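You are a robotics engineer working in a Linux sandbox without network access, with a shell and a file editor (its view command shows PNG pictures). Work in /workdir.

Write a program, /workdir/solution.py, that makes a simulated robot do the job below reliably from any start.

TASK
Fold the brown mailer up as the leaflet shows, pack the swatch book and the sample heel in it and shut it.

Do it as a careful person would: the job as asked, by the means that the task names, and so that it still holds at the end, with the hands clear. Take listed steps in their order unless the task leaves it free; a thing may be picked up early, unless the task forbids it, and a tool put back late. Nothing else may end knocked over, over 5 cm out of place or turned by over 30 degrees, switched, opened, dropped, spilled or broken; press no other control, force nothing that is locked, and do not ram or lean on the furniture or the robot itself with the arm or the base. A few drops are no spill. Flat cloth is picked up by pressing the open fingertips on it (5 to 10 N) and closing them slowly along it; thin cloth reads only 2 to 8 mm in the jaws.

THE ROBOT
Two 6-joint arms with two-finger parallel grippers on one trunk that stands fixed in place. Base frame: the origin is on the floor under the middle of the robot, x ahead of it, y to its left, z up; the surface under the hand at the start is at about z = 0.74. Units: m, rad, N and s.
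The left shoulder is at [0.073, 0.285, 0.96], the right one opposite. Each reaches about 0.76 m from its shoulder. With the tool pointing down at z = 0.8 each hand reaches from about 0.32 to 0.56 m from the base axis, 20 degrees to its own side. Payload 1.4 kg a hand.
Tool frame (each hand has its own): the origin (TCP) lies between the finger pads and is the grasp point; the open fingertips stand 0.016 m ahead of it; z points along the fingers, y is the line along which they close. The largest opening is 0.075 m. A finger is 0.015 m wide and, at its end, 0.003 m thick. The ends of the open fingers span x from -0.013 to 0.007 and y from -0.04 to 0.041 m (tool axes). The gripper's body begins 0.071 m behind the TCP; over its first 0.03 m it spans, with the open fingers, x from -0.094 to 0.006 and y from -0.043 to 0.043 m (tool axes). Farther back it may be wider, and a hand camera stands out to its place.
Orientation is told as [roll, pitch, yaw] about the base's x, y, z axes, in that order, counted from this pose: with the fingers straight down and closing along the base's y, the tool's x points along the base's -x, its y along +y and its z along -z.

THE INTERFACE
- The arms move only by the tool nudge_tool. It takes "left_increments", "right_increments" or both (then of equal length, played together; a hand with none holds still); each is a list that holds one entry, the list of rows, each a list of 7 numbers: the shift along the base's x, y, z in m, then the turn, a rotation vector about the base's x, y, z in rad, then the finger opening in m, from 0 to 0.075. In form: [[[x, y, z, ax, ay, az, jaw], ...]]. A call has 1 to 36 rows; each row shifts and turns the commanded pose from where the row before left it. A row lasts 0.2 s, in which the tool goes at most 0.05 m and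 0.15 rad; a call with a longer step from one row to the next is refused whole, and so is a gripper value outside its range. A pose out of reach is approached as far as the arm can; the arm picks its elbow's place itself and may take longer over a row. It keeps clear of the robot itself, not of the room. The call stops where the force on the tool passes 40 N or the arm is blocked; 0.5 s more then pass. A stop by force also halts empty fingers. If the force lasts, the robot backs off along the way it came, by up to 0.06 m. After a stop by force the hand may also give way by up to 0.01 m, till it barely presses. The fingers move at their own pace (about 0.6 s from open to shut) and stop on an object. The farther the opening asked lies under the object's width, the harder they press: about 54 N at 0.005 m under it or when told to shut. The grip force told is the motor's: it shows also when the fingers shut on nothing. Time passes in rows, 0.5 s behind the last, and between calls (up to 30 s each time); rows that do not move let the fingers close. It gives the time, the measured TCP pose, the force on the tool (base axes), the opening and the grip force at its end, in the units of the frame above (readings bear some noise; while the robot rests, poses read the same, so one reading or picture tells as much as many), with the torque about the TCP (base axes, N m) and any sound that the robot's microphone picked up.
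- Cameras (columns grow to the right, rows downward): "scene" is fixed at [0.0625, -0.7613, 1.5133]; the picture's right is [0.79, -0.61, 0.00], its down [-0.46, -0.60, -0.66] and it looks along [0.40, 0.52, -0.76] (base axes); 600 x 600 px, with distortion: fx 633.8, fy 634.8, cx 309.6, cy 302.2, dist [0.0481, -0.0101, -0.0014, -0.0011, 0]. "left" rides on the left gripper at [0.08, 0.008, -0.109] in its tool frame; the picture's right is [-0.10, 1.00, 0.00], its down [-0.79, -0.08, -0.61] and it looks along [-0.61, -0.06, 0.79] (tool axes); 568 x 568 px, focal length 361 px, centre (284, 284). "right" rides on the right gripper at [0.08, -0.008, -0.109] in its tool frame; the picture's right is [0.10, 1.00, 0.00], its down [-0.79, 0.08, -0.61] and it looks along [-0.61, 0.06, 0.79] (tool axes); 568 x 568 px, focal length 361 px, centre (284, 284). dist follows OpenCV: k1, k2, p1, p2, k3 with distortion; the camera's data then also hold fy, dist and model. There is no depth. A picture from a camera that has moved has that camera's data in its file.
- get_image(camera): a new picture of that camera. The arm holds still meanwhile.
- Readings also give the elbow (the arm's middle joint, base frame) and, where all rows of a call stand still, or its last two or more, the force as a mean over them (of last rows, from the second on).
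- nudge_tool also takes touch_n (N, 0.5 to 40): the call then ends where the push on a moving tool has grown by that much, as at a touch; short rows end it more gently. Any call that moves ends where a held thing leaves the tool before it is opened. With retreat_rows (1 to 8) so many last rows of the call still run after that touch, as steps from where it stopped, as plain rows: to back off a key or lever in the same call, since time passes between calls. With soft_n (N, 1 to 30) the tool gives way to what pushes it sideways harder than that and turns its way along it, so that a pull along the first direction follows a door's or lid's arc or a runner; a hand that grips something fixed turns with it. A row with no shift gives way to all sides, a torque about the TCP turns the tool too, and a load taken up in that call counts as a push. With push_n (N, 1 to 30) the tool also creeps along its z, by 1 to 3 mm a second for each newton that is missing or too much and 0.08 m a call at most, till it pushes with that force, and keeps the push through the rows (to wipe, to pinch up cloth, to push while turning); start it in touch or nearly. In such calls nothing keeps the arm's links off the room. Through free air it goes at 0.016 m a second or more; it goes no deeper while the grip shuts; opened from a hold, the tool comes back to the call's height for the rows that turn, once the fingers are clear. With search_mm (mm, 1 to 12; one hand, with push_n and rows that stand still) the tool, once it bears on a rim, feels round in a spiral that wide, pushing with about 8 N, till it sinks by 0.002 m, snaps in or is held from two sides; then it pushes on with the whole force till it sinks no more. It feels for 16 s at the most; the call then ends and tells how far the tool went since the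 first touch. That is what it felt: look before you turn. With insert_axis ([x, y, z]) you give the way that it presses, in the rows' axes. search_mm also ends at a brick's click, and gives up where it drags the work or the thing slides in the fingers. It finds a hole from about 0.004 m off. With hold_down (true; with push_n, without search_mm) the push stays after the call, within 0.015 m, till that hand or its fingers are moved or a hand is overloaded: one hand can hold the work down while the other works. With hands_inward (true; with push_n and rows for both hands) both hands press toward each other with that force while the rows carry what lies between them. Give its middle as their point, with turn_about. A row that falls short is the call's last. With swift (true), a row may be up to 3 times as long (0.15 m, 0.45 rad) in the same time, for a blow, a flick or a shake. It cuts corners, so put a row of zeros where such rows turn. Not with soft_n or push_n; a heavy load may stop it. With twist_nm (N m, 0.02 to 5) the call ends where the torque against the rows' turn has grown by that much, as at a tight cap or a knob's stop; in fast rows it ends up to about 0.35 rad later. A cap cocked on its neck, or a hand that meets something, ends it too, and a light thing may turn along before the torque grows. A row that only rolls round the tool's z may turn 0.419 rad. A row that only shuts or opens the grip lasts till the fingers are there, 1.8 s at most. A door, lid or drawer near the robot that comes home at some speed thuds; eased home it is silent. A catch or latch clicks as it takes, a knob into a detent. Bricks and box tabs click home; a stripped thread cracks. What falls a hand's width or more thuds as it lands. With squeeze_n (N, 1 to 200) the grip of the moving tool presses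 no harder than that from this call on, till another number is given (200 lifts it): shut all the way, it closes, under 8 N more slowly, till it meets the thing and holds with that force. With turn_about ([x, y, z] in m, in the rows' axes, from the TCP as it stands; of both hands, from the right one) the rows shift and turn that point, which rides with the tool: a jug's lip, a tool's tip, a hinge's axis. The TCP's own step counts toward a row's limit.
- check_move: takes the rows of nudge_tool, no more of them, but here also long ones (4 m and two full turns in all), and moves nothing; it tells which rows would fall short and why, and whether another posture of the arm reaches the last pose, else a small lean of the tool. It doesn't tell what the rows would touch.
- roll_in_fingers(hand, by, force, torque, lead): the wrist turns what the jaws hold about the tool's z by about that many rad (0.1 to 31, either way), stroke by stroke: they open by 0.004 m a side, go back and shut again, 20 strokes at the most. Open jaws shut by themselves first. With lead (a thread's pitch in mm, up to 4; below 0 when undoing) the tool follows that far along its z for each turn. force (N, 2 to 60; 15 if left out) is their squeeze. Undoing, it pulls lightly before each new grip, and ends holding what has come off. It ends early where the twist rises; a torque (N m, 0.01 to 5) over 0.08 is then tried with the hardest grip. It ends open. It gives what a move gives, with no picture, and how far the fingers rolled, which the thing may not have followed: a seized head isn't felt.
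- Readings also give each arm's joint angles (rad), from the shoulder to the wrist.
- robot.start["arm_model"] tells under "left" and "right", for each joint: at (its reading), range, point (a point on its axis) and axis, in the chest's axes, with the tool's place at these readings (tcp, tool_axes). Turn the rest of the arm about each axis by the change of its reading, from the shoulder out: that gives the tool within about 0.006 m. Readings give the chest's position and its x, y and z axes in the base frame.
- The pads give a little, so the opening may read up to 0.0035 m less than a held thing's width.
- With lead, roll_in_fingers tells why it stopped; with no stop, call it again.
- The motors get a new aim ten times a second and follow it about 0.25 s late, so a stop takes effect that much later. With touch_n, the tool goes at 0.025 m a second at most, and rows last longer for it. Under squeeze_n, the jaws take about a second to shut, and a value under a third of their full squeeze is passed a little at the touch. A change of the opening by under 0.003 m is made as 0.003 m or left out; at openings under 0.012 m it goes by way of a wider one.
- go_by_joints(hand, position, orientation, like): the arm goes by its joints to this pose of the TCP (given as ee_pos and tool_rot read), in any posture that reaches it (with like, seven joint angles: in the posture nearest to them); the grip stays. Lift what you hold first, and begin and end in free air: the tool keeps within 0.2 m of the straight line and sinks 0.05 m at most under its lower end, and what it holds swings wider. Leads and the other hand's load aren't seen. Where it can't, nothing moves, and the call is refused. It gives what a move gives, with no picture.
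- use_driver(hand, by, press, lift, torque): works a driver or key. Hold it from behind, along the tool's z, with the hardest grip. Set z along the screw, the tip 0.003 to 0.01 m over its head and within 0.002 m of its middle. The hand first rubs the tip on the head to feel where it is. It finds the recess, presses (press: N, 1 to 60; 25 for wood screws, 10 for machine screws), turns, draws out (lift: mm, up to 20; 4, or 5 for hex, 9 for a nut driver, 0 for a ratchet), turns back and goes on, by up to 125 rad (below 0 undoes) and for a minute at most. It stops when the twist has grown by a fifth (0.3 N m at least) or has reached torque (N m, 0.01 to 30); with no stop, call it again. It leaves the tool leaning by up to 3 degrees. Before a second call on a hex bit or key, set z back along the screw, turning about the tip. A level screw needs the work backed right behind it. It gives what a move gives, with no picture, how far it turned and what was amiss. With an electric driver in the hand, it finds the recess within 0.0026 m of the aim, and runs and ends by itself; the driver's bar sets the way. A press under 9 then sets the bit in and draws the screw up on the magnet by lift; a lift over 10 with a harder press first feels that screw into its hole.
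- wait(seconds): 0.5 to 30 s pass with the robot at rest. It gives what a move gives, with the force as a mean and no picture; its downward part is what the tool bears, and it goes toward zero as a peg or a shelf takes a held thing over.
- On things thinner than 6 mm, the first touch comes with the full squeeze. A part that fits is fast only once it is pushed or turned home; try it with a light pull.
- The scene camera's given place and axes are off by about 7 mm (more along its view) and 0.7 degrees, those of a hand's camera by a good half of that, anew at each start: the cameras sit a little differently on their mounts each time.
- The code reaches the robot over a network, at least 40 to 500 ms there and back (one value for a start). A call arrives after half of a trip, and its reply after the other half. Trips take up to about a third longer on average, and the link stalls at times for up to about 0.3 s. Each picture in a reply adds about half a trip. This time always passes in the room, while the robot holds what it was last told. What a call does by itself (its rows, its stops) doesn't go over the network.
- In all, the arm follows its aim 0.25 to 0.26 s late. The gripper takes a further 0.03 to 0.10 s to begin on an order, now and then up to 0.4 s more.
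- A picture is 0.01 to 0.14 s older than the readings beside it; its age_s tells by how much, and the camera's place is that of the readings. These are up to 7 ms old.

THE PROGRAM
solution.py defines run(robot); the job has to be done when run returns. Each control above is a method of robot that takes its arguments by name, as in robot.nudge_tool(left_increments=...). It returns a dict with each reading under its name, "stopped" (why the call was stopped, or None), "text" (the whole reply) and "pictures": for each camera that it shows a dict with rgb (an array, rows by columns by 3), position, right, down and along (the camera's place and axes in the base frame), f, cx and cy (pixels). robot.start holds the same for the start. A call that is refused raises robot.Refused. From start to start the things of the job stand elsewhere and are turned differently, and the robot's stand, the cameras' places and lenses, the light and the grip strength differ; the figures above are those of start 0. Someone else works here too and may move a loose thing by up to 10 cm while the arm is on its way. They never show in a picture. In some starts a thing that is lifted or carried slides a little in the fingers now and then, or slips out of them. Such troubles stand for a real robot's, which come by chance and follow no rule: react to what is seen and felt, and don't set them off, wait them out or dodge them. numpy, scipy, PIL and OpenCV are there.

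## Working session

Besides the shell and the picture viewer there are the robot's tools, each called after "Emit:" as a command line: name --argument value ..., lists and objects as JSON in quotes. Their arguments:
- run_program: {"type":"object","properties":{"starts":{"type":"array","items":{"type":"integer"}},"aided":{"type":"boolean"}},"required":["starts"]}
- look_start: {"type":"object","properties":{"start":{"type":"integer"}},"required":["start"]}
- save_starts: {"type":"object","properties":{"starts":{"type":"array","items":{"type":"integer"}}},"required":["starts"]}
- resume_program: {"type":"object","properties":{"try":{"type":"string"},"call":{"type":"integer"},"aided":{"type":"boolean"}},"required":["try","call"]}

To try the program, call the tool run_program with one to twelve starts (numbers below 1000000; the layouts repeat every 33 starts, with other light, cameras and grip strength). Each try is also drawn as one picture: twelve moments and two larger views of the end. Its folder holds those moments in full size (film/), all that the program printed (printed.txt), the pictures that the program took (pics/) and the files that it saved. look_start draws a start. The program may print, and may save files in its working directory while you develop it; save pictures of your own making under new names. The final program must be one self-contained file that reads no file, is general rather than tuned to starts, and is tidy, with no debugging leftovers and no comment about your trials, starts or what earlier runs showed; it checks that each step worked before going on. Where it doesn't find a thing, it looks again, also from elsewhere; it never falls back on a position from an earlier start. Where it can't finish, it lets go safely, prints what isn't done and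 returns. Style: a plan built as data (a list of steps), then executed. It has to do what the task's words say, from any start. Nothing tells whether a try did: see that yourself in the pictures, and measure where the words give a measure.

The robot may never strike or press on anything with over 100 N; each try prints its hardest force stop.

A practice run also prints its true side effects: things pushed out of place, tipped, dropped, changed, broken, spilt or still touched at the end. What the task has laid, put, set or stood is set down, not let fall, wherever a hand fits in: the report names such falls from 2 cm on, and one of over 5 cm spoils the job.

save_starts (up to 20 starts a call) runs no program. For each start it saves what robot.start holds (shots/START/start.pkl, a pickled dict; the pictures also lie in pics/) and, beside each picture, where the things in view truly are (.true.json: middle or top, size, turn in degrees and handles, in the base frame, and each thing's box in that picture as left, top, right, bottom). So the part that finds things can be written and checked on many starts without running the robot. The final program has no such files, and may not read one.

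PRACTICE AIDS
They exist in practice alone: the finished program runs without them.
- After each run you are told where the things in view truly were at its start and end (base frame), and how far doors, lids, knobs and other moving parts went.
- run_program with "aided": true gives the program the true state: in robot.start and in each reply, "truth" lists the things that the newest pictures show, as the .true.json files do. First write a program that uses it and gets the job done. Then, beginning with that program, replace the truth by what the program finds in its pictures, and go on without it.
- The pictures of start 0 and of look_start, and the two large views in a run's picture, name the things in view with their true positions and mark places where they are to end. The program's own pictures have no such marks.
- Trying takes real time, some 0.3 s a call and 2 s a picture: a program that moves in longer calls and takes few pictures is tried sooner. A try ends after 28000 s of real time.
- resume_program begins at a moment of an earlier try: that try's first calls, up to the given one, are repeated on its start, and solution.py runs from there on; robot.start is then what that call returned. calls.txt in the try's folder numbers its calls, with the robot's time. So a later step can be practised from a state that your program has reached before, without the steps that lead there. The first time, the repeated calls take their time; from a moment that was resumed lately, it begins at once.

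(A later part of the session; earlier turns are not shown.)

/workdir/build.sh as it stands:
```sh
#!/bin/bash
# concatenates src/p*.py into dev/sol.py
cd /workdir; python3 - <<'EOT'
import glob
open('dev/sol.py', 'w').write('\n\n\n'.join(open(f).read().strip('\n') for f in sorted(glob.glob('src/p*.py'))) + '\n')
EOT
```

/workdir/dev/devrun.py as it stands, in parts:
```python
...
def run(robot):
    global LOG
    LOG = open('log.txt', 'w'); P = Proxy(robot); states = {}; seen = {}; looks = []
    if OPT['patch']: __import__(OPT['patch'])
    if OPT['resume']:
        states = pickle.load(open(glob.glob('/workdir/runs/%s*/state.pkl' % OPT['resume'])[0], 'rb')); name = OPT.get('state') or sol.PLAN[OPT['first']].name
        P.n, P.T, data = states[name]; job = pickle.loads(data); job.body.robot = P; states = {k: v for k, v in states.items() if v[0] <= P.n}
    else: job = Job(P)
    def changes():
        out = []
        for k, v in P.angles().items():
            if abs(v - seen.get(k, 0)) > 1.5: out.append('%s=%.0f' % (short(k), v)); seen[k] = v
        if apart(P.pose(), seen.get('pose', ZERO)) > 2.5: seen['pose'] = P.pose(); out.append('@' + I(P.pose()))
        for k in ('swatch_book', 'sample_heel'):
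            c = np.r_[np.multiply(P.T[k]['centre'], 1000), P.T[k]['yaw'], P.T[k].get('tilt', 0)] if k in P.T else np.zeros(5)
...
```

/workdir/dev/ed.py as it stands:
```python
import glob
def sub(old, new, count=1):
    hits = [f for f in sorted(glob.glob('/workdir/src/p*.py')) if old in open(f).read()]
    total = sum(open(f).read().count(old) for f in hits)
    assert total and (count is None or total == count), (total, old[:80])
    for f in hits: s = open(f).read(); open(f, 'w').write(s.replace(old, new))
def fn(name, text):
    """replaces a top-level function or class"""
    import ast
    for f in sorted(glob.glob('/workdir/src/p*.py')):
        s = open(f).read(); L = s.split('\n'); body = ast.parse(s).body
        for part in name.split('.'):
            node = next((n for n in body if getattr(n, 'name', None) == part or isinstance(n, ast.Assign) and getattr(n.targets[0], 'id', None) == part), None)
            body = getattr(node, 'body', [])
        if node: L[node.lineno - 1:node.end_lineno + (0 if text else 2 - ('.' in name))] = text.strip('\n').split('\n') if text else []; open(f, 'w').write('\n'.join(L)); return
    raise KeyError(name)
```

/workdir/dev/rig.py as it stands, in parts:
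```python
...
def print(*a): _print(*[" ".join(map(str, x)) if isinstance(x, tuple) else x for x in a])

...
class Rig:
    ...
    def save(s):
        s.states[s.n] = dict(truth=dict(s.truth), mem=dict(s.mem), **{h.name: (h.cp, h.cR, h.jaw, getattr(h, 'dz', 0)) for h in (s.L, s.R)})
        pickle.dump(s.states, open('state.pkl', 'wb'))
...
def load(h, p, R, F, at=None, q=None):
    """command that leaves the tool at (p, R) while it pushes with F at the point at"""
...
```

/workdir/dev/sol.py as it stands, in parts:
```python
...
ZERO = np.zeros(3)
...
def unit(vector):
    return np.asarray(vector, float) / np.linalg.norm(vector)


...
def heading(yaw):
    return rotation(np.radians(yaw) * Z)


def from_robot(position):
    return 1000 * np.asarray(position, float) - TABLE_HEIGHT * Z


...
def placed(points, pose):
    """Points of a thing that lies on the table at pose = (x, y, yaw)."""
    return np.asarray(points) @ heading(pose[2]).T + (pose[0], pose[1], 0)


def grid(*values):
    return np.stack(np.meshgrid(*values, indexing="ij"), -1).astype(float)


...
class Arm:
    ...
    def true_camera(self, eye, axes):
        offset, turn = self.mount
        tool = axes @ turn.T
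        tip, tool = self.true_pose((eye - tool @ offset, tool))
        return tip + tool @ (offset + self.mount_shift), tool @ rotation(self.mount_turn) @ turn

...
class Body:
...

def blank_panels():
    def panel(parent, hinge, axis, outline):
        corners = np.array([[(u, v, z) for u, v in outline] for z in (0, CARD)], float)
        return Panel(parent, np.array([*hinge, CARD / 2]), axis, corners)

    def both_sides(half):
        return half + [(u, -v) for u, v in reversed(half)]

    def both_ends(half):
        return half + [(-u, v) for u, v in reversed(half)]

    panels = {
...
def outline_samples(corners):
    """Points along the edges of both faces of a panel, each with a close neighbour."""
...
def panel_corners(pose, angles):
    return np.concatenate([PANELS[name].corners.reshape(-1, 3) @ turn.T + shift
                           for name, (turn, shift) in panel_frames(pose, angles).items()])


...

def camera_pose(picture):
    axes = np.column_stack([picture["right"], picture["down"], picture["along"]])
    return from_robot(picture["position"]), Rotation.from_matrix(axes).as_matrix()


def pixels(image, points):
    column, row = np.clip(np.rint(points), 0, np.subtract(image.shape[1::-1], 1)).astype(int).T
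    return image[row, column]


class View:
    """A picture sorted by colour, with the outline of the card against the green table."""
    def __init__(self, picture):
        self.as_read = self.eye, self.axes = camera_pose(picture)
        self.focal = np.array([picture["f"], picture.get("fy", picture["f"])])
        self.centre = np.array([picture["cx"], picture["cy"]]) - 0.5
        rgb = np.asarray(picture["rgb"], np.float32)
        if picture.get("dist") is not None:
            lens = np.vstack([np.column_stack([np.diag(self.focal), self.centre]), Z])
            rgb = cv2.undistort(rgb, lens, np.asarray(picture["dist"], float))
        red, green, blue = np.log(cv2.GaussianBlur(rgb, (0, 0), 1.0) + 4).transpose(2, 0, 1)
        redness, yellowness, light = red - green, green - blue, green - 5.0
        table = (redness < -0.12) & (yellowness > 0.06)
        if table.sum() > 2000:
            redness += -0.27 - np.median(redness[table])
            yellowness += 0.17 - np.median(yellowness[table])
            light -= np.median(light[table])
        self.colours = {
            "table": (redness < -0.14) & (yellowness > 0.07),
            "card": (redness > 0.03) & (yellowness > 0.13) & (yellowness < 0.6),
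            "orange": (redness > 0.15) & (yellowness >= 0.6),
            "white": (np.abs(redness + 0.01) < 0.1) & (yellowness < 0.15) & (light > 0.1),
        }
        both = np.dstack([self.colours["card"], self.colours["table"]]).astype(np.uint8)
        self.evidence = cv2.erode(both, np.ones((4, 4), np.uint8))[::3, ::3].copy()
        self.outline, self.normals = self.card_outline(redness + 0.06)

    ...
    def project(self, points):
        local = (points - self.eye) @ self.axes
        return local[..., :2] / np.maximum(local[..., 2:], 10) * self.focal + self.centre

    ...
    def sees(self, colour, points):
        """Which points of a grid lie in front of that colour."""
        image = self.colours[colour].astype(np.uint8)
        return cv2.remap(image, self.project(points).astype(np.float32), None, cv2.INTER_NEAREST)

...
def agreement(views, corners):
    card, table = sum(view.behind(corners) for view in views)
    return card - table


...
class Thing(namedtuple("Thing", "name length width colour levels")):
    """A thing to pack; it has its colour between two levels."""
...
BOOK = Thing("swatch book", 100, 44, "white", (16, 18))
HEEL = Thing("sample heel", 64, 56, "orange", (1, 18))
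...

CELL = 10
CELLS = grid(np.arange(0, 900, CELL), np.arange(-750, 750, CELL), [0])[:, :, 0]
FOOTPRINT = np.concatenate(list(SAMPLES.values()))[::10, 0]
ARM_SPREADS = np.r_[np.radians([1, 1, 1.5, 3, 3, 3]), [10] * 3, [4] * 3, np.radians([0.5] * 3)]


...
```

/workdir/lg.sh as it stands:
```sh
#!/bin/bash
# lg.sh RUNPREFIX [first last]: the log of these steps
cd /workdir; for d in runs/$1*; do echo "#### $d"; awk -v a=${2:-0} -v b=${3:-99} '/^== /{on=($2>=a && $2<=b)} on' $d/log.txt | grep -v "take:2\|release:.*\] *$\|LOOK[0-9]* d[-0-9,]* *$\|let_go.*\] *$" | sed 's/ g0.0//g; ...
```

```bash
cd /workdir; sed -i 's|for d in runs/$1\*|for d in $([ -d runs/$1 ] \&\& echo runs/$1 \|\| ls -d runs/$1*)|' lg.sh; for s in 1 5 3 20 30; do ./lg.sh 093_start$s 16 19 | grep "####\|roll:29\|roll:3[0-4]\|HEARD" | cut -c1-110; done
```

```text
#### runs/093_start1
 #299 roll:29 l[30,87,14 e-6,3,2 g43.3] li=51
 #300 roll:30 l[31,97,15 e-5,-2,3 g17.4] li=94 lt=76
 #301 roll:32 l[32,102,16 e-4,2,4 g8.6] li=107 lt=73
 #302 roll:33 l[28,102,9 e-8,2,-3 g8.6] 
  HEARD click, click
 #303 roll:34 l[28,102,8 e-8,2,-4 g12.5] lo=90 li=90 lt=90
 #352 roll:29 r[36,83,21 e0,-1,9 g44.0] ri=48 rfe=90 rbe=90 @478,-1,2
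 #354 roll:30 r[38,97,21 e2,-2,9 g12.3] ri=107 rt=70
 #355 roll:32 r[38,98,21 e2,-2,9 g8.8] ri=112 ro=90
 #356 roll:33 r[34,99,15 e-2,-1,3 g8.6] Fr-7,2,22=22 
 #357 roll:34 r[34,97,15 e-2,-2,3 g12.5] ri=108
 #359 roll:32 r[39,98,20 e3,-2,8 g8.4] ri=112
 #360 roll:33 r[31,100,11 e-5,0,-1 g8.4] Fr-4,0,26=26 
 #361 roll:34 r[32,99,11 e-4,0,-1 g12.5] Fl-2,-1,22=22 ri=108
 #362 roll:32 r[38,98,20 e2,-2,8 g8.6] ri=110
 #363 roll:33 r[30,101,7 e-6,1,-5 g8.6] 
  HEARD click, click
 #364 roll:34 r[30,100,6 e-6,0,-6 g12.5] ri=88 rt=91
#### runs/093_start5
 #301 roll:29 l[33,85,15 e-3,1,3 g43.2] lfe=92 lt=99 li=49
 #302 roll:30 l[33,97,17 e-3,-2,5 g14.3] lt=70 li=104
 #304 roll:32 l[37,100,17 e1,0,5 g8.5] Fr-1,0,24=23 lfe=90 lt=73 li=108 back=88
 #305 roll:33 l[34,99,12 e-2,-1,0 g8.5] 
  HEARD click, click
 #306 roll:34 l[34,100,10 e-2,0,-2 g12.6] Fl-2,1,22=22 lt=90 li=89
 #357 roll:29 r[39,84,17 e3,0,5 g43.0] ri=50
 #358 roll:30 r[40,99,19 e4,0,7 g10.7] rt=69 ri=110 @481,-2,2
  HEARD click, click
 #360 roll:32 r[40,99,18 e4,-1,6 g8.6] rt=82 ri=98
 #361 roll:33 r[35,99,11 e-1,-1,-1 g8.6] 
 #362 roll:34 r[35,99,10 e-1,-1,-2 g12.6] rt=90 ri=89
#### runs/093_start3
 #291 roll:29 l[36,85,16 e0,1,4 g42.5] li=50 @459,0,-2
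 #292 roll:30 l[36,98,16 e0,-1,4 g16.8] lt=75 li=97
 #293 roll:32 l[36,101,17 e0,1,5 g8.6] lo=90 li=107
 #294 roll:33 l[33,103,13 e-3,3,1 g8.6] 
  HEARD click, click
 #295 roll:34 l[33,102,12 e-3,2,0 g12.5] Fl-2,0,23=23 lt=90 li=89
 #346 roll:29 r[37,83,17 e1,-1,5 g42.9] Fl-2,-1,23=23 ri=50
 #347 roll:30 r[38,96,18 e2,-3,6 g14.4] rt=71 ri=103 ro=90 @463,2,2
 #348 roll:32 r[38,98,19 e2,-2,7 g8.6] ri=109 front=90
 #349 roll:33 r[34,98,14 e-2,-2,2 g8.6] 
  HEARD click, click
 #350 roll:34 r[35,97,13 e-1,-2,1 g12.5] rt=90 ri=90
#### runs/093_start20
 #288 roll:29 l[37,86,20 e1,2,8 g45.2] lo=89 lt=98 li=47 @469,-1,-2
 #289 roll:30 l[38,98,20 e2,-1,8 g15.6] lt=73 li=99
 #290 roll:32 l[38,101,20 e2,1,8 g8.6] li=106
 #291 roll:33 l[34,101,13 e-2,1,1 g8.6] 
  HEARD click, click
 #292 roll:34 l[33,100,10 e-3,0,-2 g12.5] lt=89 li=90
 #342 roll:29 r[33,86,14 e-3,2,2 g42.1] rfe=91 ri=52
 #343 roll:30 r[34,96,16 e-2,-3,4 g16.8] rt=75 ri=97
 #344 roll:32 r[34,100,17 e-2,0,5 g8.6] rt=71 ri=109
 #345 roll:33 r[31,100,12 e-5,0,0 g8.6] 
  HEARD click, click
 #346 roll:34 r[32,99,11 e-4,-1,-1 g12.5] Fr-4,-1,23=23 rt=91 ri=88
#### runs/093_start30
 #370 roll:29 l[32,88,15 e-4,4,3 g42.6] li=52
 #371 roll:30 l[33,99,15 e-3,0,3 g19.8] lfe=90 lt=81 li=88
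 #372 roll:32 l[33,102,17 e-3,2,5 g8.6] lt=71 lo=90 li=109
 #373 roll:33 l[29,100,10 e-7,0,-2 g8.6] 
  HEARD click, click
 #374 roll:34 l[29,99,8 e-7,-1,-4 g12.5] Fl-4,1,23=23 lt=90 li=89 back=88 lid=1
 #425 roll:29 r[36,84,17 e0,0,5 g42.2] ri=52 rfe=90 @478,-4,-1
 #426 roll:30 r[37,93,18 e1,-6,6 g16.8] ri=96 rt=76
 #427 roll:32 r[38,99,19 e2,-1,7 g8.6] ri=104
 #428 roll:33 r[35,98,14 e-1,-2,2 g8.6] 
  HEARD click, click
 #429 roll:34 r[35,97,13 e-1,-3,1 g12.5] Fr-5,0,25=25 ri=88 rt=91 ro=90
```

```bash
cd /workdir; ./lg.sh 093_start20 20 20 | head -8; ./lg.sh 093_start14 1 2 | head -24; ls runs/093_start20/pics | tail -24 | tr '\n' ' '; cat dev/mont.py
```

```text
#### runs/093_start20
== 20 pack the sample heel (#351, 696 s)
 #361 pick_up:9 l[177,521,46 e-2,3,4 g74.9] 
  TROUBLE the sample heel is nowhere to be seen
 #381 pick_up:9 l[179,518,50 e0,0,8 g74.9] 
  TROUBLE the sample heel is nowhere to be seen
 #401 pick_up:9 l[178,520,47 e-1,2,5 g74.9] 
  TROUBLE the sample heel is nowhere to be seen
#### runs/093_start14
== 1 set the swatch book aside (#51, 86 s)
  STOP None short by 0.018 m and 0.07 rad; no clear posture reaches the last pose from here; it does with the tool turned by [-0.07, 0.244, -0.035] rad about the base axes)
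 #56 pick_up:9 l[69,314,53 e2,-4,1 g75.0] 
 #58 pick_up:14 l[63,320,7 e-1,-2,0 g75.0] 
 #59 pick_up:15 l[64,321,7 e-1,-1,0 g43.4] 
 #60 pick_up:16 l[63,323,20 e-2,1,-2 g43.4] book=242,287,762,-24,0
 #61 set_aside:7 l[276,297,21 e0,2,-1 g43.4] book=423,401,764,20,1
 #62 set_aside:9 l[278,296,8 e2,1,1 g43.4] book=424,402,751,20,1
 #63 open_a_little:2 l[278,296,8 e3,1,1 g53.5] book=424,403,748,20,0
 #64 set_aside:10 l[281,293,93 e0,1,-3 g53.5] 
== 2 set the sample heel aside (#66, 112 s)
 #70 pick_up:9 r[-17,347,48 e2,-2,3 g75.0] 
 #72 pick_up:14 r[-19,354,16 e1,-1,12 g74.9] 
 #73 pick_up:15 r[-10,356,16 e10,1,13] 
 #74 pick_up:16 r[-17,351,20 e3,-3,2] 
  TROUBLE the sample heel isn't in the fingers
 #83 pick_up:9 r[-25,350,47 e-1,-1,3 g75.0] 
 #85 pick_up:14 r[-22,353,17 e-2,-1,14 g74.9] 
 #86 pick_up:15 r[-16,364,17 e5,10,13] 
 #87 pick_up:16 r[-26,356,18 e-4,3,1] 
  TROUBLE the sample heel isn't in the fingers
 #96 pick_up:9 r[-22,351,50 e1,-2,5 g74.9] 
 #98 pick_up:14 r[-18,353,17 e2,-2,14 g74.8] 
418_left.json 418_left.png 419_scene.json 419_scene.png 422_right.json 422_right.png 424_right.json 424_right.png 425_scene.json 425_scene.png 433_left.json 433_left.png 436_left.json 436_left.png 438_left.json 438_left.png 439_scene.json 439_scene.png 442_right.json 442_right.png 444_right.json 444_right.png 445_scene.json 445_scene.png import sys,glob
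from PIL import Image, ImageDraw
def mont(files, out, cols=4, size=400):
    rows=(len(files)+cols-1)//cols
    W=Image.new('RGB',(cols*size,rows*size))
    for i,f in enumerate(files):
        im=Image.open(f).convert('RGB').resize((size,size),Image.LANCZOS); ImageDraw.Draw(im).text((3,3),f.split('/')[-1][:-4],fill=(255,0,0))
        W.paste(im,((i%cols)*size,(i//cols)*size))
    W.save(out)
if __name__=='__main__':
    cols=int(sys.argv[1]); size=int(sys.argv[2])
    mont(sys.argv[3:],'/workdir/pics/m.png',cols,size)
```

```bash
cd /workdir; ls runs/093_start14/pics/*.png | tail -4 | tr '\n' ' '; python3 dev/mont.py 3 420 runs/093_start20/pics/{433_left,442_right,444_right,445_scene}.png $(ls runs/093_start14/pics/*.png | tail -1) runs/093_start14/pics/000_scene.png
```

```text
runs/093_start14/pics/078_left.png runs/093_start14/pics/085_right.png runs/093_start14/pics/101_right.png runs/093_start14/pics/117_right.png 
```

View /workdir/pics/m.png

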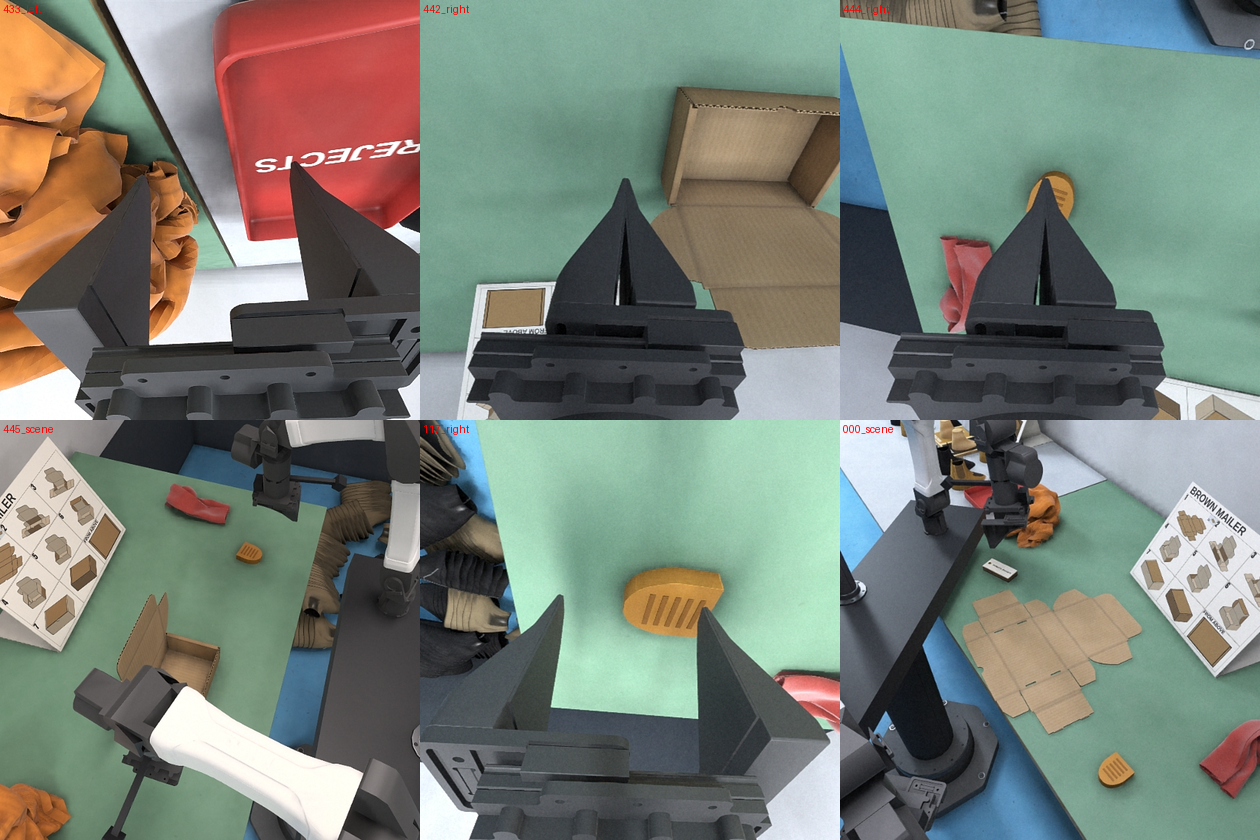

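```bash
cd /workdir; python3 - <<'EOT'
import json, glob, collections
S = collections.defaultdict(set)
for n in range(33):
    for f in glob.glob(f'shots/{n}/pics/*.true.json'):
        for t in json.load(open(f))['things']:
            if 'mailer ' not in t['name']: S[t['name']].add(tuple(t.get('size', ())))
for k, v in S.items(): print(k, len(v), sorted(v)[:3])
EOT
cat dev/u1.py | head -30; ls runs/093_start3/pics | grep png | sed -n '1,40p' | tr '\n' ' '; cat runs/093_start3/pics/$(ls runs/093_start3/pics | grep json | sed -n 30p) | head -c 600
```

```text
brown mailer 1 [(0.206, 0.128, 0.003)]
swatch book 1 [(0.1, 0.044, 0.017)]
sample heel 1 [(0.064, 0.056, 0.017)]
orange t-shirt 1 [()]
red cloth 1 [()]
import pickle, time, sys
from sol import *
np.set_printoptions(precision=2, suppress=True, linewidth=180)
for n in (5, 1, 12, 28):
    S = pickle.load(open(f'/workdir/runs/073_start{n}/shots.pkl', 'rb')); st = pickle.load(open(f'/workdir/shots/{n}/start.pkl', 'rb'))
    arms = {k: Arm(k, st) for k in ('left', 'right')}; T = S[-1]['truth']; m = T['brown mailer']
    t = time.time(); V = [(s['cam'], View(s['pic'])) for s in S[:-1]]; print('views', (time.time() - t) / len(V))
    t = time.time(); pose = search_pose([V[0][1], V[1][1], V[17][1]], {}, np.array([400., -60, 0]), 240, 180); print(n, 'search', pose, m['centre'], m['yaw'] + 90, time.time() - t)
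    t = time.time(); shots = {a: [v for c, v in V if c == k][:8] for k, a in arms.items()}
    pose, mis = calibrate(shots, pose); print(pose, mis.ravel(), time.time() - t)
    for k, a in arms.items(): print(k, np.degrees(a.joint_error), a.base_error, a.mount_shift, np.degrees(a.mount_turn), np.abs(a.chain(a.inverse(*a.reading))[0] - a.reading[0]).max())
    for c, v in V[1:]: v.eye, v.axes = arms[c].true_camera(*v.as_read)
    t = time.time(); f = fit_mailer([V[10][1], V[28][1]], pose + (8, -5, 2), dict.fromkeys(PANELS, 0.) | {'back': 41}, {'back': 41}); print(f.pose, np.array(list(f.angles.values())).round(1), f.bare, time.time() - t)
    for th in (BOOK, HEEL):
        t = time.time(); print(th.name, T[th.name]['centre'], T[th.name]['yaw'], *sightings(th, [v for c, v in V])[:4], time.time() - t)
000_left.png 000_right.png 000_scene.png 002_scene.png 004_left.png 005_right.png 006_scene.png 010_left.png 012_left.png 015_left.png 017_left.png 020_left.png 022_left.png 025_left.png 027_left.png 030_left.png 032_left.png 036_right.png 038_right.png 040_right.png 043_right.png 046_right.png 048_right.png 050_right.png 053_right.png 056_right.png 058_right.png 060_scene.png 068_left.png 078_left.png 088_left.png 089_right.png 090_scene.png 097_left.png 098_right.png 099_scene.png 101_right.png 102_scene.png 105_right.png 106_scene.png {"position": [0.264, 0.3642, 0.9329], "right": [-0.2391, 0.9708, 0.019], "down": [0.62, 0.1375, 0.7725], "along": [0.7474, 0.1965, -0.6347], "f": 361.1, "cx": 284.0, "cy": 284.0, "age_s": 0.042}
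```

```bash
cd /workdir/dev; cat > off.py <<'EOT'
"""offline access to a logged run: R = Run('093_start3'); R.view(i), R.looks, R.job, R.states"""
import pickle, glob, json, sol, numpy as np, time
from PIL import Image
from sol import *
np.set_printoptions(precision=1, suppress=True, linewidth=180)
class Run:
    def __init__(s, name):
        s.dir = '/workdir/runs/' + name; s.states = pickle.load(open(s.dir + '/state.pkl', 'rb')); s.looks = pickle.load(open(s.dir + '/looks.pkl', 'rb'))
        s.job = pickle.loads(list(s.states.values())[-1][2]); s.files = [f for f in sorted(glob.glob(s.dir + '/pics/*.png'), key=lambda f: int(f.split('/')[-1].split('_')[0])) if '/000_' not in f]
    def cam(s, i): return s.files[i].split('_')[-1][:-4]
    def pic(s, i): return dict(json.load(open(s.files[i][:-3] + 'json')), rgb=np.array(Image.open(s.files[i]).convert('RGB')))
    def view(s, i):
        v = View(s.pic(i)); c = s.cam(i); v.eye, v.axes = s.job.arms[c].true_camera(*v.as_read) if c != 'scene' else s.job.scene_camera; return v
    def look_views(s, L): return [s.view(i) for i in range(L['pic'] - len(L['cams']), L['pic'])]
    def truth(s, step, name): t = list(s.states.values())[step][1][name]; return np.array([t['centre'][0] * 1000, t['centre'][1] * 1000, t['yaw']])
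def short(n): return ''.join(w[0] for w in n.split('_')) if '_' in n else n
EOT
python3 - <<'EOT'
from off import *
out = []
for run in ('093_start3', '093_start5'):
    R = Run(run); job = pickle.loads(list(R.states.values())[20][2])
    for th in (HEEL, BOOK):
        p = job.places[th]; n = list(R.states.values())[20 + (th is BOOK)][0]; print(p, R.truth(20, th.name.replace(' ', '_')))
        cand = [i for i in range(len(R.files)) if R.cam(i) != 'scene' and np.linalg.norm(np.array(json.load(open(R.files[i][:-3] + 'json'))['position'][:2]) * 1000 - p[:2]) < 160 and i > 40]
        v = R.view(cand[0]); g = grid(np.arange(-60, 60, .4), np.arange(-60, 60, .4), [17])[:, :, 0]
        im = cv2.remap(R.pic(cand[0])['rgb'], v.project(placed(g, p)).astype(np.float32), None, cv2.INTER_LINEAR); im[::25, ::25] = 0; im[::25, 1::25] = 255; out.append(im)
Image.fromarray(np.hstack(out)).save('/workdir/pics/m.png')
EOT
```

```text
[ 455.  -428.7  -16.3] [ 450. -433.  -14.]
[389.8 401.3  20. ] [389. 399.  20.]
[ 354.8 -464.6   28.7] [ 369. -461.   30.]
[411.  379.9  19.1] [ 424.  376. -161.]
```

View /workdir/pics/m.png

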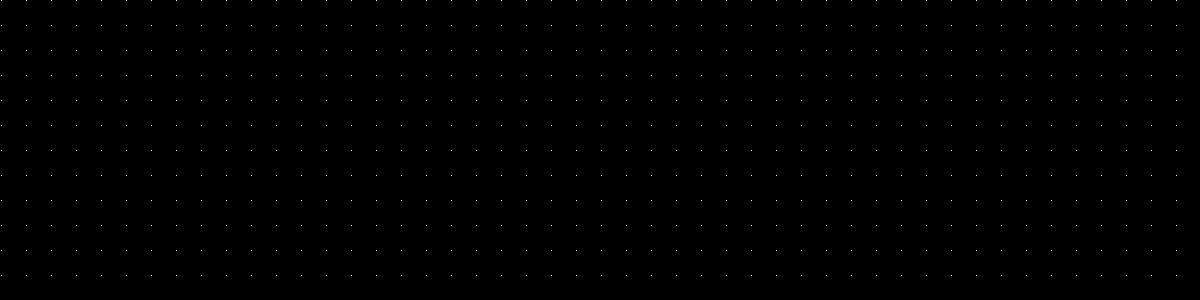

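```bash
cd /workdir/dev; python3 - <<'EOT'
from off import *
out = []
for run in ('093_start3', '093_start5'):
    R = Run(run); job = pickle.loads(list(R.states.values())[20][2])
    for th in (HEEL, BOOK):
        p = job.places[th]
        def d(i):
            j = json.load(open(R.files[i][:-3] + 'json')); r = np.r_[p[:2], 0] - from_robot(j['position']); return np.linalg.norm(r) + 1000 * (unit(r) @ j['along'] < .9)
        i = min(range(40, len(R.files)), key=d)
        v = R.view(i); g = grid(np.arange(-60, 60, .4), np.arange(-60, 60, .4), [17])[:, :, 0]; print(R.files[i], (v.eye - placed(ZERO, p)) @ heading(p[2]))
        im = cv2.remap(R.pic(i)['rgb'], v.project(placed(g, p)).astype(np.float32), None, cv2.INTER_LINEAR); im[::25, ::25] = 0; im[::25, 1::25] = 255; out.append(im)
Image.fromarray(np.hstack(out)).save('/workdir/pics/m.png')
EOT
```

```text
/workdir/runs/093_start3/pics/399_right.png [-123.9   -6.2  118.6]
/workdir/runs/093_start3/pics/426_left.png [-132.3    8.1  121.3]
/workdir/runs/093_start5/pics/410_right.png [ -9.7 132.6 122.4]
/workdir/runs/093_start5/pics/428_left.png [-140.7   90.1  304.5]
```

View /workdir/pics/m.png

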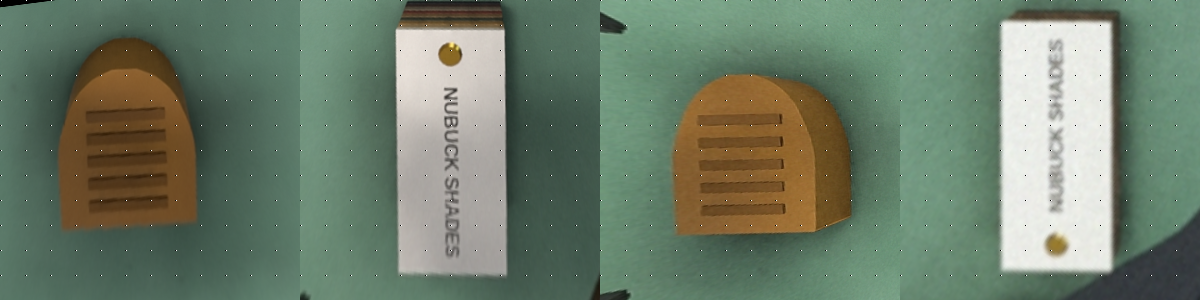

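```bash
cd /workdir/dev; python3 - <<'EOT'
from ed import *
fn('search_pose', '''def best_pose(score, guess, spans, steps):
    """The pose with the highest score within spans of a guess, sought in ever finer steps."""
    best = guess + grid(*[np.arange(-span, span + 1, step) for span, step in zip(spans, steps)])
    for keep in (8, 4, 2, 1):
        best = sorted(np.unique(best.reshape(-1, 3), axis=0), key=score)[-keep:]
        steps = np.divide(steps, 2)
        best = np.array([candidate + steps * grid(*[(-1, 0, 1)] * 3) for candidate in best])
    return max(best.reshape(-1, 3), key=score)


def search_pose(views, angles, pose, reach, turn):
    """The pose within reach and turn of a guess at which the mailer best covers the card seen."""
    shape = panel_corners(ZERO, angles)
    return best_pose(lambda tried: agreement(views, placed(shape, tried)), pose, (reach, reach, turn), (40, 40, 20))
''')
fn('Thing', '''class Thing:
    """A flat thing to pack, given by half of its outline; it has its colour at these levels."""

    HEIGHT = 17

    def __init__(self, name, colour, levels, half):
        self.name, self.colour, self.levels = name, colour, levels
        corners = np.array([(u, v, 0) for u, v in both_sides(half)], float)
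        self.length, self.width, _ = np.ptp(corners, axis=0)
        self.rim = outline_samples(corners[None])[::3, 0]

    def outline(self, margin):
        return self.rim * (1 + 2 * margin / np.array([self.length, self.width, 1]))

    def shell(self, *margins):
        return np.array([self.outline(margin) + level * Z for margin, level in product(margins, self.levels)])
''')
fn('BOOK', 'BOOK = Thing("swatch book", "white", [Thing.HEIGHT], [(-50, 22), (50, 22)])')
fn('HEEL', 'HEEL = Thing("sample heel", "orange", [2, Thing.HEIGHT], [(-32, 3), (-29, 12), (-23, 20), (-12, 26), (0, 28), (32, 26.5)])')
fn('sightings', '''def sighting(thing, views):
    """The pose at which the views show a thing lying by itself, or None."""
    def shares(points):
        seen = np.array([sum(view.sees(colour, points) for view in views) for colour in (thing.colour, "ground")])
        return seen / (seen.sum(0) + 0.1)

    def lead(points, pose):
        own, ground = shares(placed(points, pose))
        return np.mean(own - ground)

    own, ground = shares(CELLS + thing.HEIGHT * Z)
    ring = np.abs(np.linalg.norm(grid(range(-8, 9), range(-8, 9)), axis=2) - 7) < 1
    likeness = np.minimum(cv2.blur(own, (3, 3)), cv2.filter2D(ground - 2 * own, -1, ring / ring.sum()) + 0.3)
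    shell = thing.shell(-7, -3, -1, 1, 3)
    for _ in range(3):
        guess = CELLS.reshape(-1, 3)[likeness.argmax()]
        pose = best_pose(lambda tried: lead(shell, tried), guess, (24, 24, 180), (12, 12, 24))
        if lead(thing.shell(-5), pose) > 0.5 and lead(thing.shell(22), pose) < -0.35:
            return pose
        likeness[np.linalg.norm(CELLS - guess, axis=2) < 60] = -1
    return None
''')
sub('''    def both_sides(half):
        return half + [(u, -v) for u, v in reversed(half)]

''', '')
sub('''def blank_panels():
''', '''def both_sides(half):
    return half + [(u, -v) for u, v in reversed(half)]


def blank_panels():
''')
sub('''        both = np.dstack([self.colours["card"]''', '''        self.colours["ground"] = self.colours["card"] | self.colours["table"]
        both = np.dstack([self.colours["card"]''')
sub('''CELL = 10
CELLS = grid(np.arange(0, 900, CELL), np.arange(-750, 750, CELL), [0])[:, :, 0]
''', '')
sub('''def camera_pose(picture):''', '''CELL = 10
CELLS = grid(np.arange(0, 900, CELL), np.arange(-750, 750, CELL), [0])[:, :, 0]


def camera_pose(picture):''')
EOT
cd ..; ./build.sh; cd dev; cat > u2.py <<'EOT'
from off import *
import sys
for run in sys.argv[1:]:
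    R = Run(run); n0 = 26 if 'start30' in run else 0
    V = [R.view(i) for i in range(4, 25)]; d = R.looks[0]['fit'][0] - R.looks[0]['truth'][0] if R.looks else ZERO
    for th in (BOOK, HEEL):
        T = R.truth(0, th.name.replace(' ', '_')) + d * (1, 1, 0); t = time.time()
        e = lambda p: '-' if p is None else '%.0f,%.0f,%.0f' % (*(p - T)[:2], ((p - T)[2] + 90) % 180 - 90)
        print(run, th.name, e(sighting(th, V)), '%.1fs' % (time.time() - t), '| single:', *[e(sighting(th, [V[i]])) for i in (8, 9, 18, 19, 20)], '|', *([e(sighting(th, [R.view(i)])) for i in (-3, -2, -1)] if '14' in run and th is HEEL else []))
EOT
python3 u2.py 093_start{1,3,5,14,20,30}
```

```text
Traceback (most recent call last):
  File "/workdir/dev/u2.py", line 5, in <module>
    V = [R.view(i) for i in range(4, 25)]; d = R.looks[0]['fit'][0] - R.looks[0]['truth'][0] if R.looks else ZERO
                                               ~~~~~~~~~~^^^^^^^
KeyError: 'fit'
```

```bash
cd /workdir/dev; sed -i "s/d = R.looks\[0\]\['fit'\]\[0\] - R.looks\[0\]\['truth'\]\[0\] if R.looks else ZERO/j = pickle.loads(list(R.states.values())[1][2]); d = j.pose - R.truth(1, 'brown_mailer')/" u2.py; sed -i "s/job = pickle.loads(data); job.body.robot = P;/job = pickle.loads(data); job.body.robot = P; job.places = dict(zip((BOOK, HEEL), job.places.values()));/" devrun.py; python3 u2.py 093_start{1,3,5,14,20,30}
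```

```text
093_start1 swatch book -1,4,0 0.8s | single: -22,6,-2 - - - -3,-2,-3 |
093_start1 sample heel 153,883,-76 2.7s | single: - - - - -1,-2,78 |
093_start3 swatch book 0,-0,2 0.9s | single: -2,5,-3 -10,2,0 377,-134,44 - - |
093_start3 sample heel - 2.7s | single: - - - - 3,-0,-70 |
093_start5 swatch book -6,3,2 0.8s | single: - -7,-4,-10 - 425,-342,-50 499,-241,41 |
093_start5 sample heel - 2.7s | single: - - - 8,-0,0 331,750,-82 |
093_start14 swatch book 1,-1,2 0.8s | single: - - - - 4,-2,-2 |
093_start14 sample heel -275,-36,-88 1.7s | single: - - - -281,-27,82 - | 8,-11,-85 - 7,-14,-85
093_start20 swatch book -5,2,-2 0.8s | single: -4,6,2 - - 295,-360,-84 -3,-0,3 |
093_start20 sample heel - 2.5s | single: - - - - 203,769,24 |
093_start30 swatch book -6,3,0 0.8s | single: -10,10,3 - - - -8,2,0 |
093_start30 sample heel - 2.8s | single: - - - 8,-4,-1 328,774,-50 |
```

```bash
cd /workdir/dev; python3 - <<'EOT'
from off import *
rows = []
for run in ('093_start3', '093_start14'):
    R = Run(run); V = [R.view(i) for i in range(4, 25)]; row = []
    seen = np.array([sum(v.sees(c, CELLS + 17 * Z) for v in V) for c in ('orange', 'ground', 'white')]); s = seen / (seen.sum(0) + .1)
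    row.append(cv2.resize((s.transpose(1, 2, 0)[::-1, ::-1] * 255).astype(np.uint8), (500, 300), interpolation=cv2.INTER_NEAREST))
    for i in (19, 20) if '3' in run[-1] else (18, 20):
        v = V[i]; im = R.pic(i + 4)['rgb'] // 2; im[v.colours['orange']] = (255, 0, 0); im[v.colours['card']] = (255, 255, 0); im[v.colours['table']] = (0, 160, 0); im[v.colours['white']] = (120, 120, 255); row.append(cv2.resize(im, (300, 300)))
    rows.append(np.hstack(row))
Image.fromarray(np.vstack(rows)).save('/workdir/pics/m.png')
EOT
```

```text
(no output)
```

View /workdir/pics/m.png

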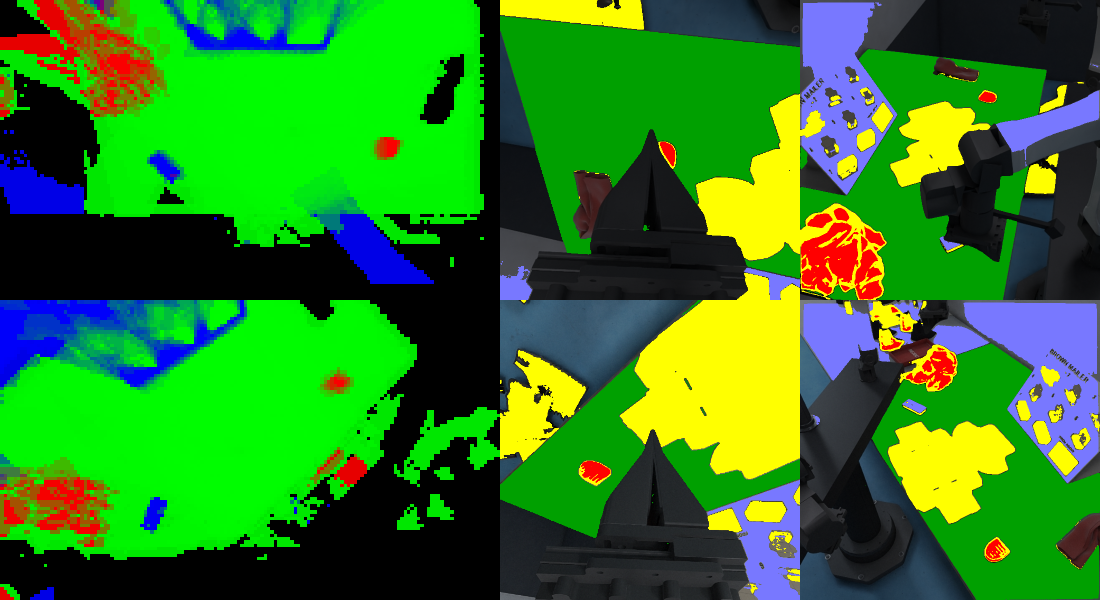

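```bash
cd /workdir/dev; cat > u3.py <<'EOT'
from off import *
def chroma(rgb):
    red, green, blue = np.log(cv2.GaussianBlur(rgb.astype(np.float32), (0, 0), 1.0) + 4).transpose(2, 0, 1)
    r, y, l = red - green, green - blue, green - 5.0; t = (r < -0.12) & (y > 0.06)
    if t.sum() > 2000: r += -0.27 - np.median(r[t]); y += 0.17 - np.median(y[t]); l -= np.median(l[t])
    return np.dstack([r, y, l])
import collections; S = collections.defaultdict(list)
for n in range(33):
    for c in ('scene', 'left', 'right'):
        C = chroma(np.array(Image.open(f'/workdir/shots/{n}/pics/000_{c}.png').convert('RGB')))
        for t in json.load(open(f'/workdir/shots/{n}/pics/000_{c}.true.json'))['things']:
            if t['name'] in ('sample heel', 'orange t-shirt', 'brown mailer lid', 'swatch book') and 'box' in t:
                l, tp, r, b = np.clip(np.array(t['box']).astype(int), 0, 600); P = C[tp:b, l:r]
                if P.size < 100: continue
                m = cv2.erode(((P[..., 0] > (-.12 if 'book' in t['name'] else .03)) & (P[..., 1] > (-.3 if 'book' in t['name'] else .12)) & (P[..., 2] > (-.1 if 'book' in t['name'] else -9))).astype(np.uint8), np.ones((5, 5), np.uint8)) > 0
                if m.sum() > 30: S[t['name']].append(np.percentile(P[m], (5, 50, 95), axis=0))
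np.set_printoptions(precision=2)
for k, v in S.items():
    v = np.array(v); print(k, len(v))
    for i, nm in enumerate(('red', 'yel', 'lig')): print('  ', nm, 'p5', np.percentile(v[:, 0, i], (0, 10, 50)), 'med', np.percentile(v[:, 1, i], (0, 50, 100)), 'p95', np.percentile(v[:, 2, i], (50, 90, 100)))
for run in ('093_start3', '093_start5', '093_start1', '093_start30'):
    R = Run(run); L = [l for l in R.looks if l['n'] > list(R.states.values())[22][0]][0]; i = L['pic'] - len(L['cams']) - 1; v = R.view(i); C = chroma(R.pic(i)['rgb']); job = pickle.loads(list(R.states.values())[22][2]); pl = list(job.places.values())
    for nm, pts in (('floor', placed(grid(range(-10, 55, 4), range(-90, -66, 4), [3]).reshape(-1, 3), job.pose)), ('heel', placed(HEEL.outline(-8) + 17 * Z, pl[1])), ('book', placed(BOOK.outline(-5) + 17 * Z, pl[0]))):
        print(run, nm, *np.percentile(pixels(C, v.project(pts)), (5, 50, 95), axis=0).T)
    print(R.files[i])
EOT
python3 u3.py
```

```text
swatch book 65
   red p5 [-0.08 -0.04 -0.  ] med [-0.05  0.01  0.04] p95 [0.01 0.03 0.04]
   yel p5 [-0.02 -0.    0.03] med [0.   0.04 0.08] p95 [0.05 0.08 0.13]
   lig p5 [-0.05  0.12  0.2 ] med [0.2  0.42 0.55] p95 [0.44 0.51 0.58]
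sample heel 61
   red p5 [0.12 0.19 0.28] med [0.23 0.32 0.36] p95 [0.35 0.38 0.4 ]
   yel p5 [0.34 0.48 0.59] med [0.56 0.68 0.77] p95 [0.81 0.88 0.93]
   lig p5 [-1.03 -0.87 -0.67] med [-0.72 -0.12 -0.03] p95 [-0.03  0.01  0.05]
brown mailer lid 31
   red p5 [0.07 0.11 0.13] med [0.08 0.14 0.16] p95 [0.14 0.17 0.17]
   yel p5 [0.2  0.22 0.23] med [0.23 0.25 0.26] p95 [0.26 0.27 0.27]
   lig p5 [-0.2  -0.15 -0.05] med [-0.11  0.03  0.13] p95 [0.08 0.14 0.17]
orange t-shirt 4
   red p5 [0.38 0.38 0.39] med [0.45 0.46 0.49] p95 [0.54 0.57 0.58]
   yel p5 [0.43 0.44 0.46] med [0.63 0.66 0.67] p95 [0.76 0.84 0.87]
   lig p5 [-1.38 -1.24 -0.9 ] med [-0.7  -0.36 -0.24] p95 [-0.12 -0.09 -0.08]
093_start3 floor [-0.01 -0.    0.  ] [-0.05 -0.02 -0.  ] [-1.15 -0.63  0.33]
093_start3 heel [-0.15 -0.08  0.  ] [-0.11 -0.06 -0.02] [-1.38 -0.78 -0.63]
093_start3 book [-0.14 -0.1  -0.03] [-0.1  -0.08 -0.02] [-1.56 -1.33 -1.23]
/workdir/runs/093_start3/pics/445_scene.png
093_start5 floor [-0.07 -0.07 -0.05] [-0.05 -0.04 -0.03] [0.25 0.27 0.36]
093_start5 heel [-0.08 -0.07 -0.05] [-0.05 -0.04 -0.04] [0.23 0.26 0.31]
093_start5 book [-0.1  -0.07  0.16] [-0.06 -0.04  0.26] [-0.97  0.08  0.26]
/workdir/runs/093_start5/pics/456_scene.png
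093_start1 floor [0.1  0.11 0.13] [0.35 0.36 0.38] [-0.92 -0.83 -0.77]
093_start1 heel [0.14 0.29 0.33] [0.33 0.52 0.68] [-0.71 -0.34 -0.22]
093_start1 book [-0.01  0.01  0.12] [0.01 0.07 0.31] [-0.39  0.23  0.33]
/workdir/runs/093_start1/pics/458_scene.png
093_start30 floor [0.16 0.17 0.34] [0.24 0.26 0.57] [-0.7  -0.51 -0.26]
093_start30 heel [0.33 0.36 0.46] [0.53 0.63 0.78] [-1.68 -0.23 -0.15]
093_start30 book [0.03 0.03 0.04] [0.05 0.06 0.06] [0.29 0.39 0.48]
/workdir/runs/093_start30/pics/524_scene.png
```

```bash
cd /workdir/dev; python3 - <<'EOT'
from ed import *
sub('''        self.colours = {
            "table": (redness < -0.14) & (yellowness > 0.07),
            "card": (redness > 0.03) & (yellowness > 0.13) & (yellowness < 0.6),
            "orange": (redness > 0.15) & (yellowness >= 0.6),
''', '''        brown, vivid = (redness > 0.03) & (yellowness > 0.13), yellowness + redness / 2 > 0.52
        self.colours = {
            "table": (redness < -0.14) & (yellowness > 0.07),
            "card": brown & ~vivid,
            "orange": brown & vivid,
''')
EOT
cd ..; ./build.sh; cd dev; sed -i 's/for i in range(4, 25)\]/for i in range(4 + n0, 25 + n0)]/; s/n0 = 26/n0 = 25/' u2.py;  python3 u2.py 093_start{1,3,5,14,20,30}
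```

```text
093_start1 swatch book -1,4,0 0.8s | single: -22,6,-2 - - - -3,-2,-3 |
093_start1 sample heel 1,-6,-76 0.9s | single: - - - 5,-6,-4 3,6,82 |
093_start3 swatch book 0,-0,2 0.8s | single: -2,5,-3 -10,2,0 377,-134,44 - - |
093_start3 sample heel 2,-7,-73 0.9s | single: - - - - 2,-6,-73 |
093_start5 swatch book -6,3,2 0.8s | single: - -7,-4,-10 - 425,-342,-50 499,-241,41 |
093_start5 sample heel 4,2,36 0.9s | single: - - - -1,-3,-6 - |
093_start14 swatch book 1,-1,2 0.9s | single: - - - - 4,-2,-2 |
093_start14 sample heel 2,-3,89 1.0s | single: - - 1,-6,-74 - -3,-1,6 | 4,-6,2 0,-5,-12 2,-8,8
093_start20 swatch book -5,1,0 0.9s | single: -4,6,2 - - 295,-360,-84 -3,-0,3 |
093_start20 sample heel 7,-5,-79 1.0s | single: - - - - 3,1,89 |
093_start30 swatch book -8,3,0 1.0s | single: -3,9,2 - - 300,-285,-45 - |
093_start30 sample heel 8,-7,-88 1.0s | single: - - - 5,-3,-1 3,13,-88 |
```

```bash
cd /workdir/dev; python3 - <<'EOT'
from ed import *
fn('sighting', '''def sighting(thing, views):
    """The pose at which the views show a thing lying by itself, or None."""
    def shares(points):
        seen = np.array([sum(view.sees(colour, points) for view in views) for colour in (thing.colour, "ground")])
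        return seen / (seen.sum(0) + 0.1)

    def lead(pose, points=thing.shell(-7, -3, -1, 1, 3)):
        own, ground = shares(placed(points, pose))
        return np.mean(own - ground)

    own, ground = shares(CELLS + thing.HEIGHT * Z)
    ring = np.abs(np.linalg.norm(grid(range(-8, 9), range(-8, 9)), axis=2) - 7) < 1
    likeness = np.minimum(cv2.blur(own, (3, 3)), cv2.filter2D(ground - 2 * own, -1, ring / ring.sum()) + 0.3)
    for _ in range(3):
        guess = CELLS.reshape(-1, 3)[likeness.argmax()]
        pose = best_pose(lead, best_pose(lead, guess, (24, 24, 90), (12, 12, 30)), (3, 3, 180), (3, 3, 10))
        own, ground = shares(placed([thing.outline(30) + thing.HEIGHT / 2 * Z], pose)).mean((1, 2))
        if lead(pose, thing.shell(-5)) > 0.55 and own < 0.06 and ground > 0.4:
            return pose
        likeness[np.linalg.norm(CELLS - guess, axis=2) < 60] = -1
    return None
''')
EOT
cd ..; ./build.sh; cd dev; python3 u2.py 093_start{1,3,5,14,20,30}; cat > u4.py <<'EOT'
from off import *
import sys
# every hand picture after the survey: sightings against the truth of the nearest state
for run in sys.argv[1:]:
    R = Run(run); S = list(R.states.values()); d = pickle.loads(S[1][2]).pose - R.truth(1, 'brown_mailer'); out = []
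    used = {i for L in R.looks for i in range(L['pic'] - len(L['cams']), L['pic'])}
    for i in range(25 + 25 * ('30' in run), len(R.files)):
        if i in used: continue
        v = R.view(i)
        for th in (BOOK, HEEL):
            p = sighting(th, [v])
            if p is not None:
                e = min([p - R.truth(k, th.name.replace(' ', '_')) - d * (1, 1, 0) for k in range(len(S))], key=lambda e: np.hypot(*e[:2]))
                out.append('%d%s:%.0f,%.0f,%.0f' % (i, th.name[-4], *e[:2], (e[2] + 90) % 180 - 90))
        if not out or not out[-1].startswith(str(i)): out.append('%d-' % i)
    print(run, *out)
EOT
python3 u4.py 093_start{1,3,5,14,30}
```

```text
093_start1 swatch book -2,4,-1 1.3s | single: -21,4,-1 - - - -3,-2,-3 |
093_start1 sample heel 2,-7,-74 1.4s | single: - - - 4,-5,4 4,6,81 |
093_start3 swatch book 1,-1,2 1.2s | single: -1,5,0 -11,1,1 - - - |
093_start3 sample heel 3,-8,-75 1.4s | single: - - - - 1,-3,-82 |
093_start5 swatch book -2,-2,-0 1.4s | single: - -6,-3,-7 - 422,-352,-49 - |
093_start5 sample heel -1,0,3 1.4s | single: - - - -1,-3,-6 - |
093_start14 swatch book -1,1,-1 1.4s | single: - - - - 4,-0,-3 |
093_start14 sample heel -6,6,71 1.5s | single: - - 1,-3,-63 - -3,-2,-2 | 4,-8,1 0,-5,-12 0,-9,14
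093_start20 swatch book -5,2,1 1.4s | single: -5,2,2 - - - -4,1,-0 |
093_start20 sample heel 8,-4,-70 1.6s | single: - - - - 6,-3,-77 |
093_start30 swatch book - 4.3s | single: -4,6,1 - - - - |
093_start30 sample heel 8,-5,-89 1.5s | single: - - - 5,-3,-1 6,4,88 |
093_start1 25b:1,5,-0 26b:-12,2,-2 26h:137,305,5 119h:5,-2,6 122- 123h:0,3,-4 124b:-9,8,0 125h:89,411,58 126- 129- 130h:2,13,85 131- 132h:87,405,78
093_start3 25b:-0,8,-2 26b:-5,6,0 119h:1,-4,-1 122- 123- 124b:-8,7,0 125b:1,-3,1 126b:-7,1,1 129- 130h:0,12,84 131- 132-
093_start5 25b:-5,2,1 26b:-1,2,0 120h:-3,3,86 123- 124h:-0,1,10 125b:-3,8,2 125h:97,350,59 126- 127b:3,5,0 130- 131h:0,3,9 132h:94,349,-90 133-
093_start14 25b:-6,2,1 26b:-2,4,0 27h:4,-8,1 28h:0,-5,-12 29h:0,-9,14
093_start30 50- 51- 151h:3,-3,88 154- 155- 156- 157h:0,-0,10 158- 161- 162b:396,-75,-25 162h:0,8,6 163- 164h:-1,0,1
```

```bash
cd /workdir/dev; cat > u5.py <<'EOT'
from off import *
import sys
out = []
for a in sys.argv[1:]:
    run, i, th = a.split(':'); R = Run(run); i = int(i); th = BOOK if th == 'b' else HEEL; v = R.view(i); p = sighting(th, [v]); im = R.pic(i)['rgb']; cl = im // 2
    cl[v.colours['orange']] = (255, 0, 0); cl[v.colours['card']] = (200, 200, 0); cl[v.colours['table']] = (0, 130, 0); cl[v.colours['white']] = (120, 120, 255)
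    if p is not None:
        for q in v.project(placed(th.shell(0), p)).reshape(-1, 2): cv2.circle(cl, tuple(np.rint(q).astype(int).tolist()), 1, (255, 255, 255), -1)
    out.append(cv2.resize(np.vstack([im[40:440, 84:484], cl[40:440, 84:484]]), (300, 600), interpolation=cv2.INTER_AREA))
Image.fromarray(np.hstack(out)).save('/workdir/pics/m.png')
EOT
python3 u5.py 093_start5:120:h 093_start14:28:h 093_start30:50:b 093_start3:123:h 093_start1:130:b
```

```text
(no output)
```

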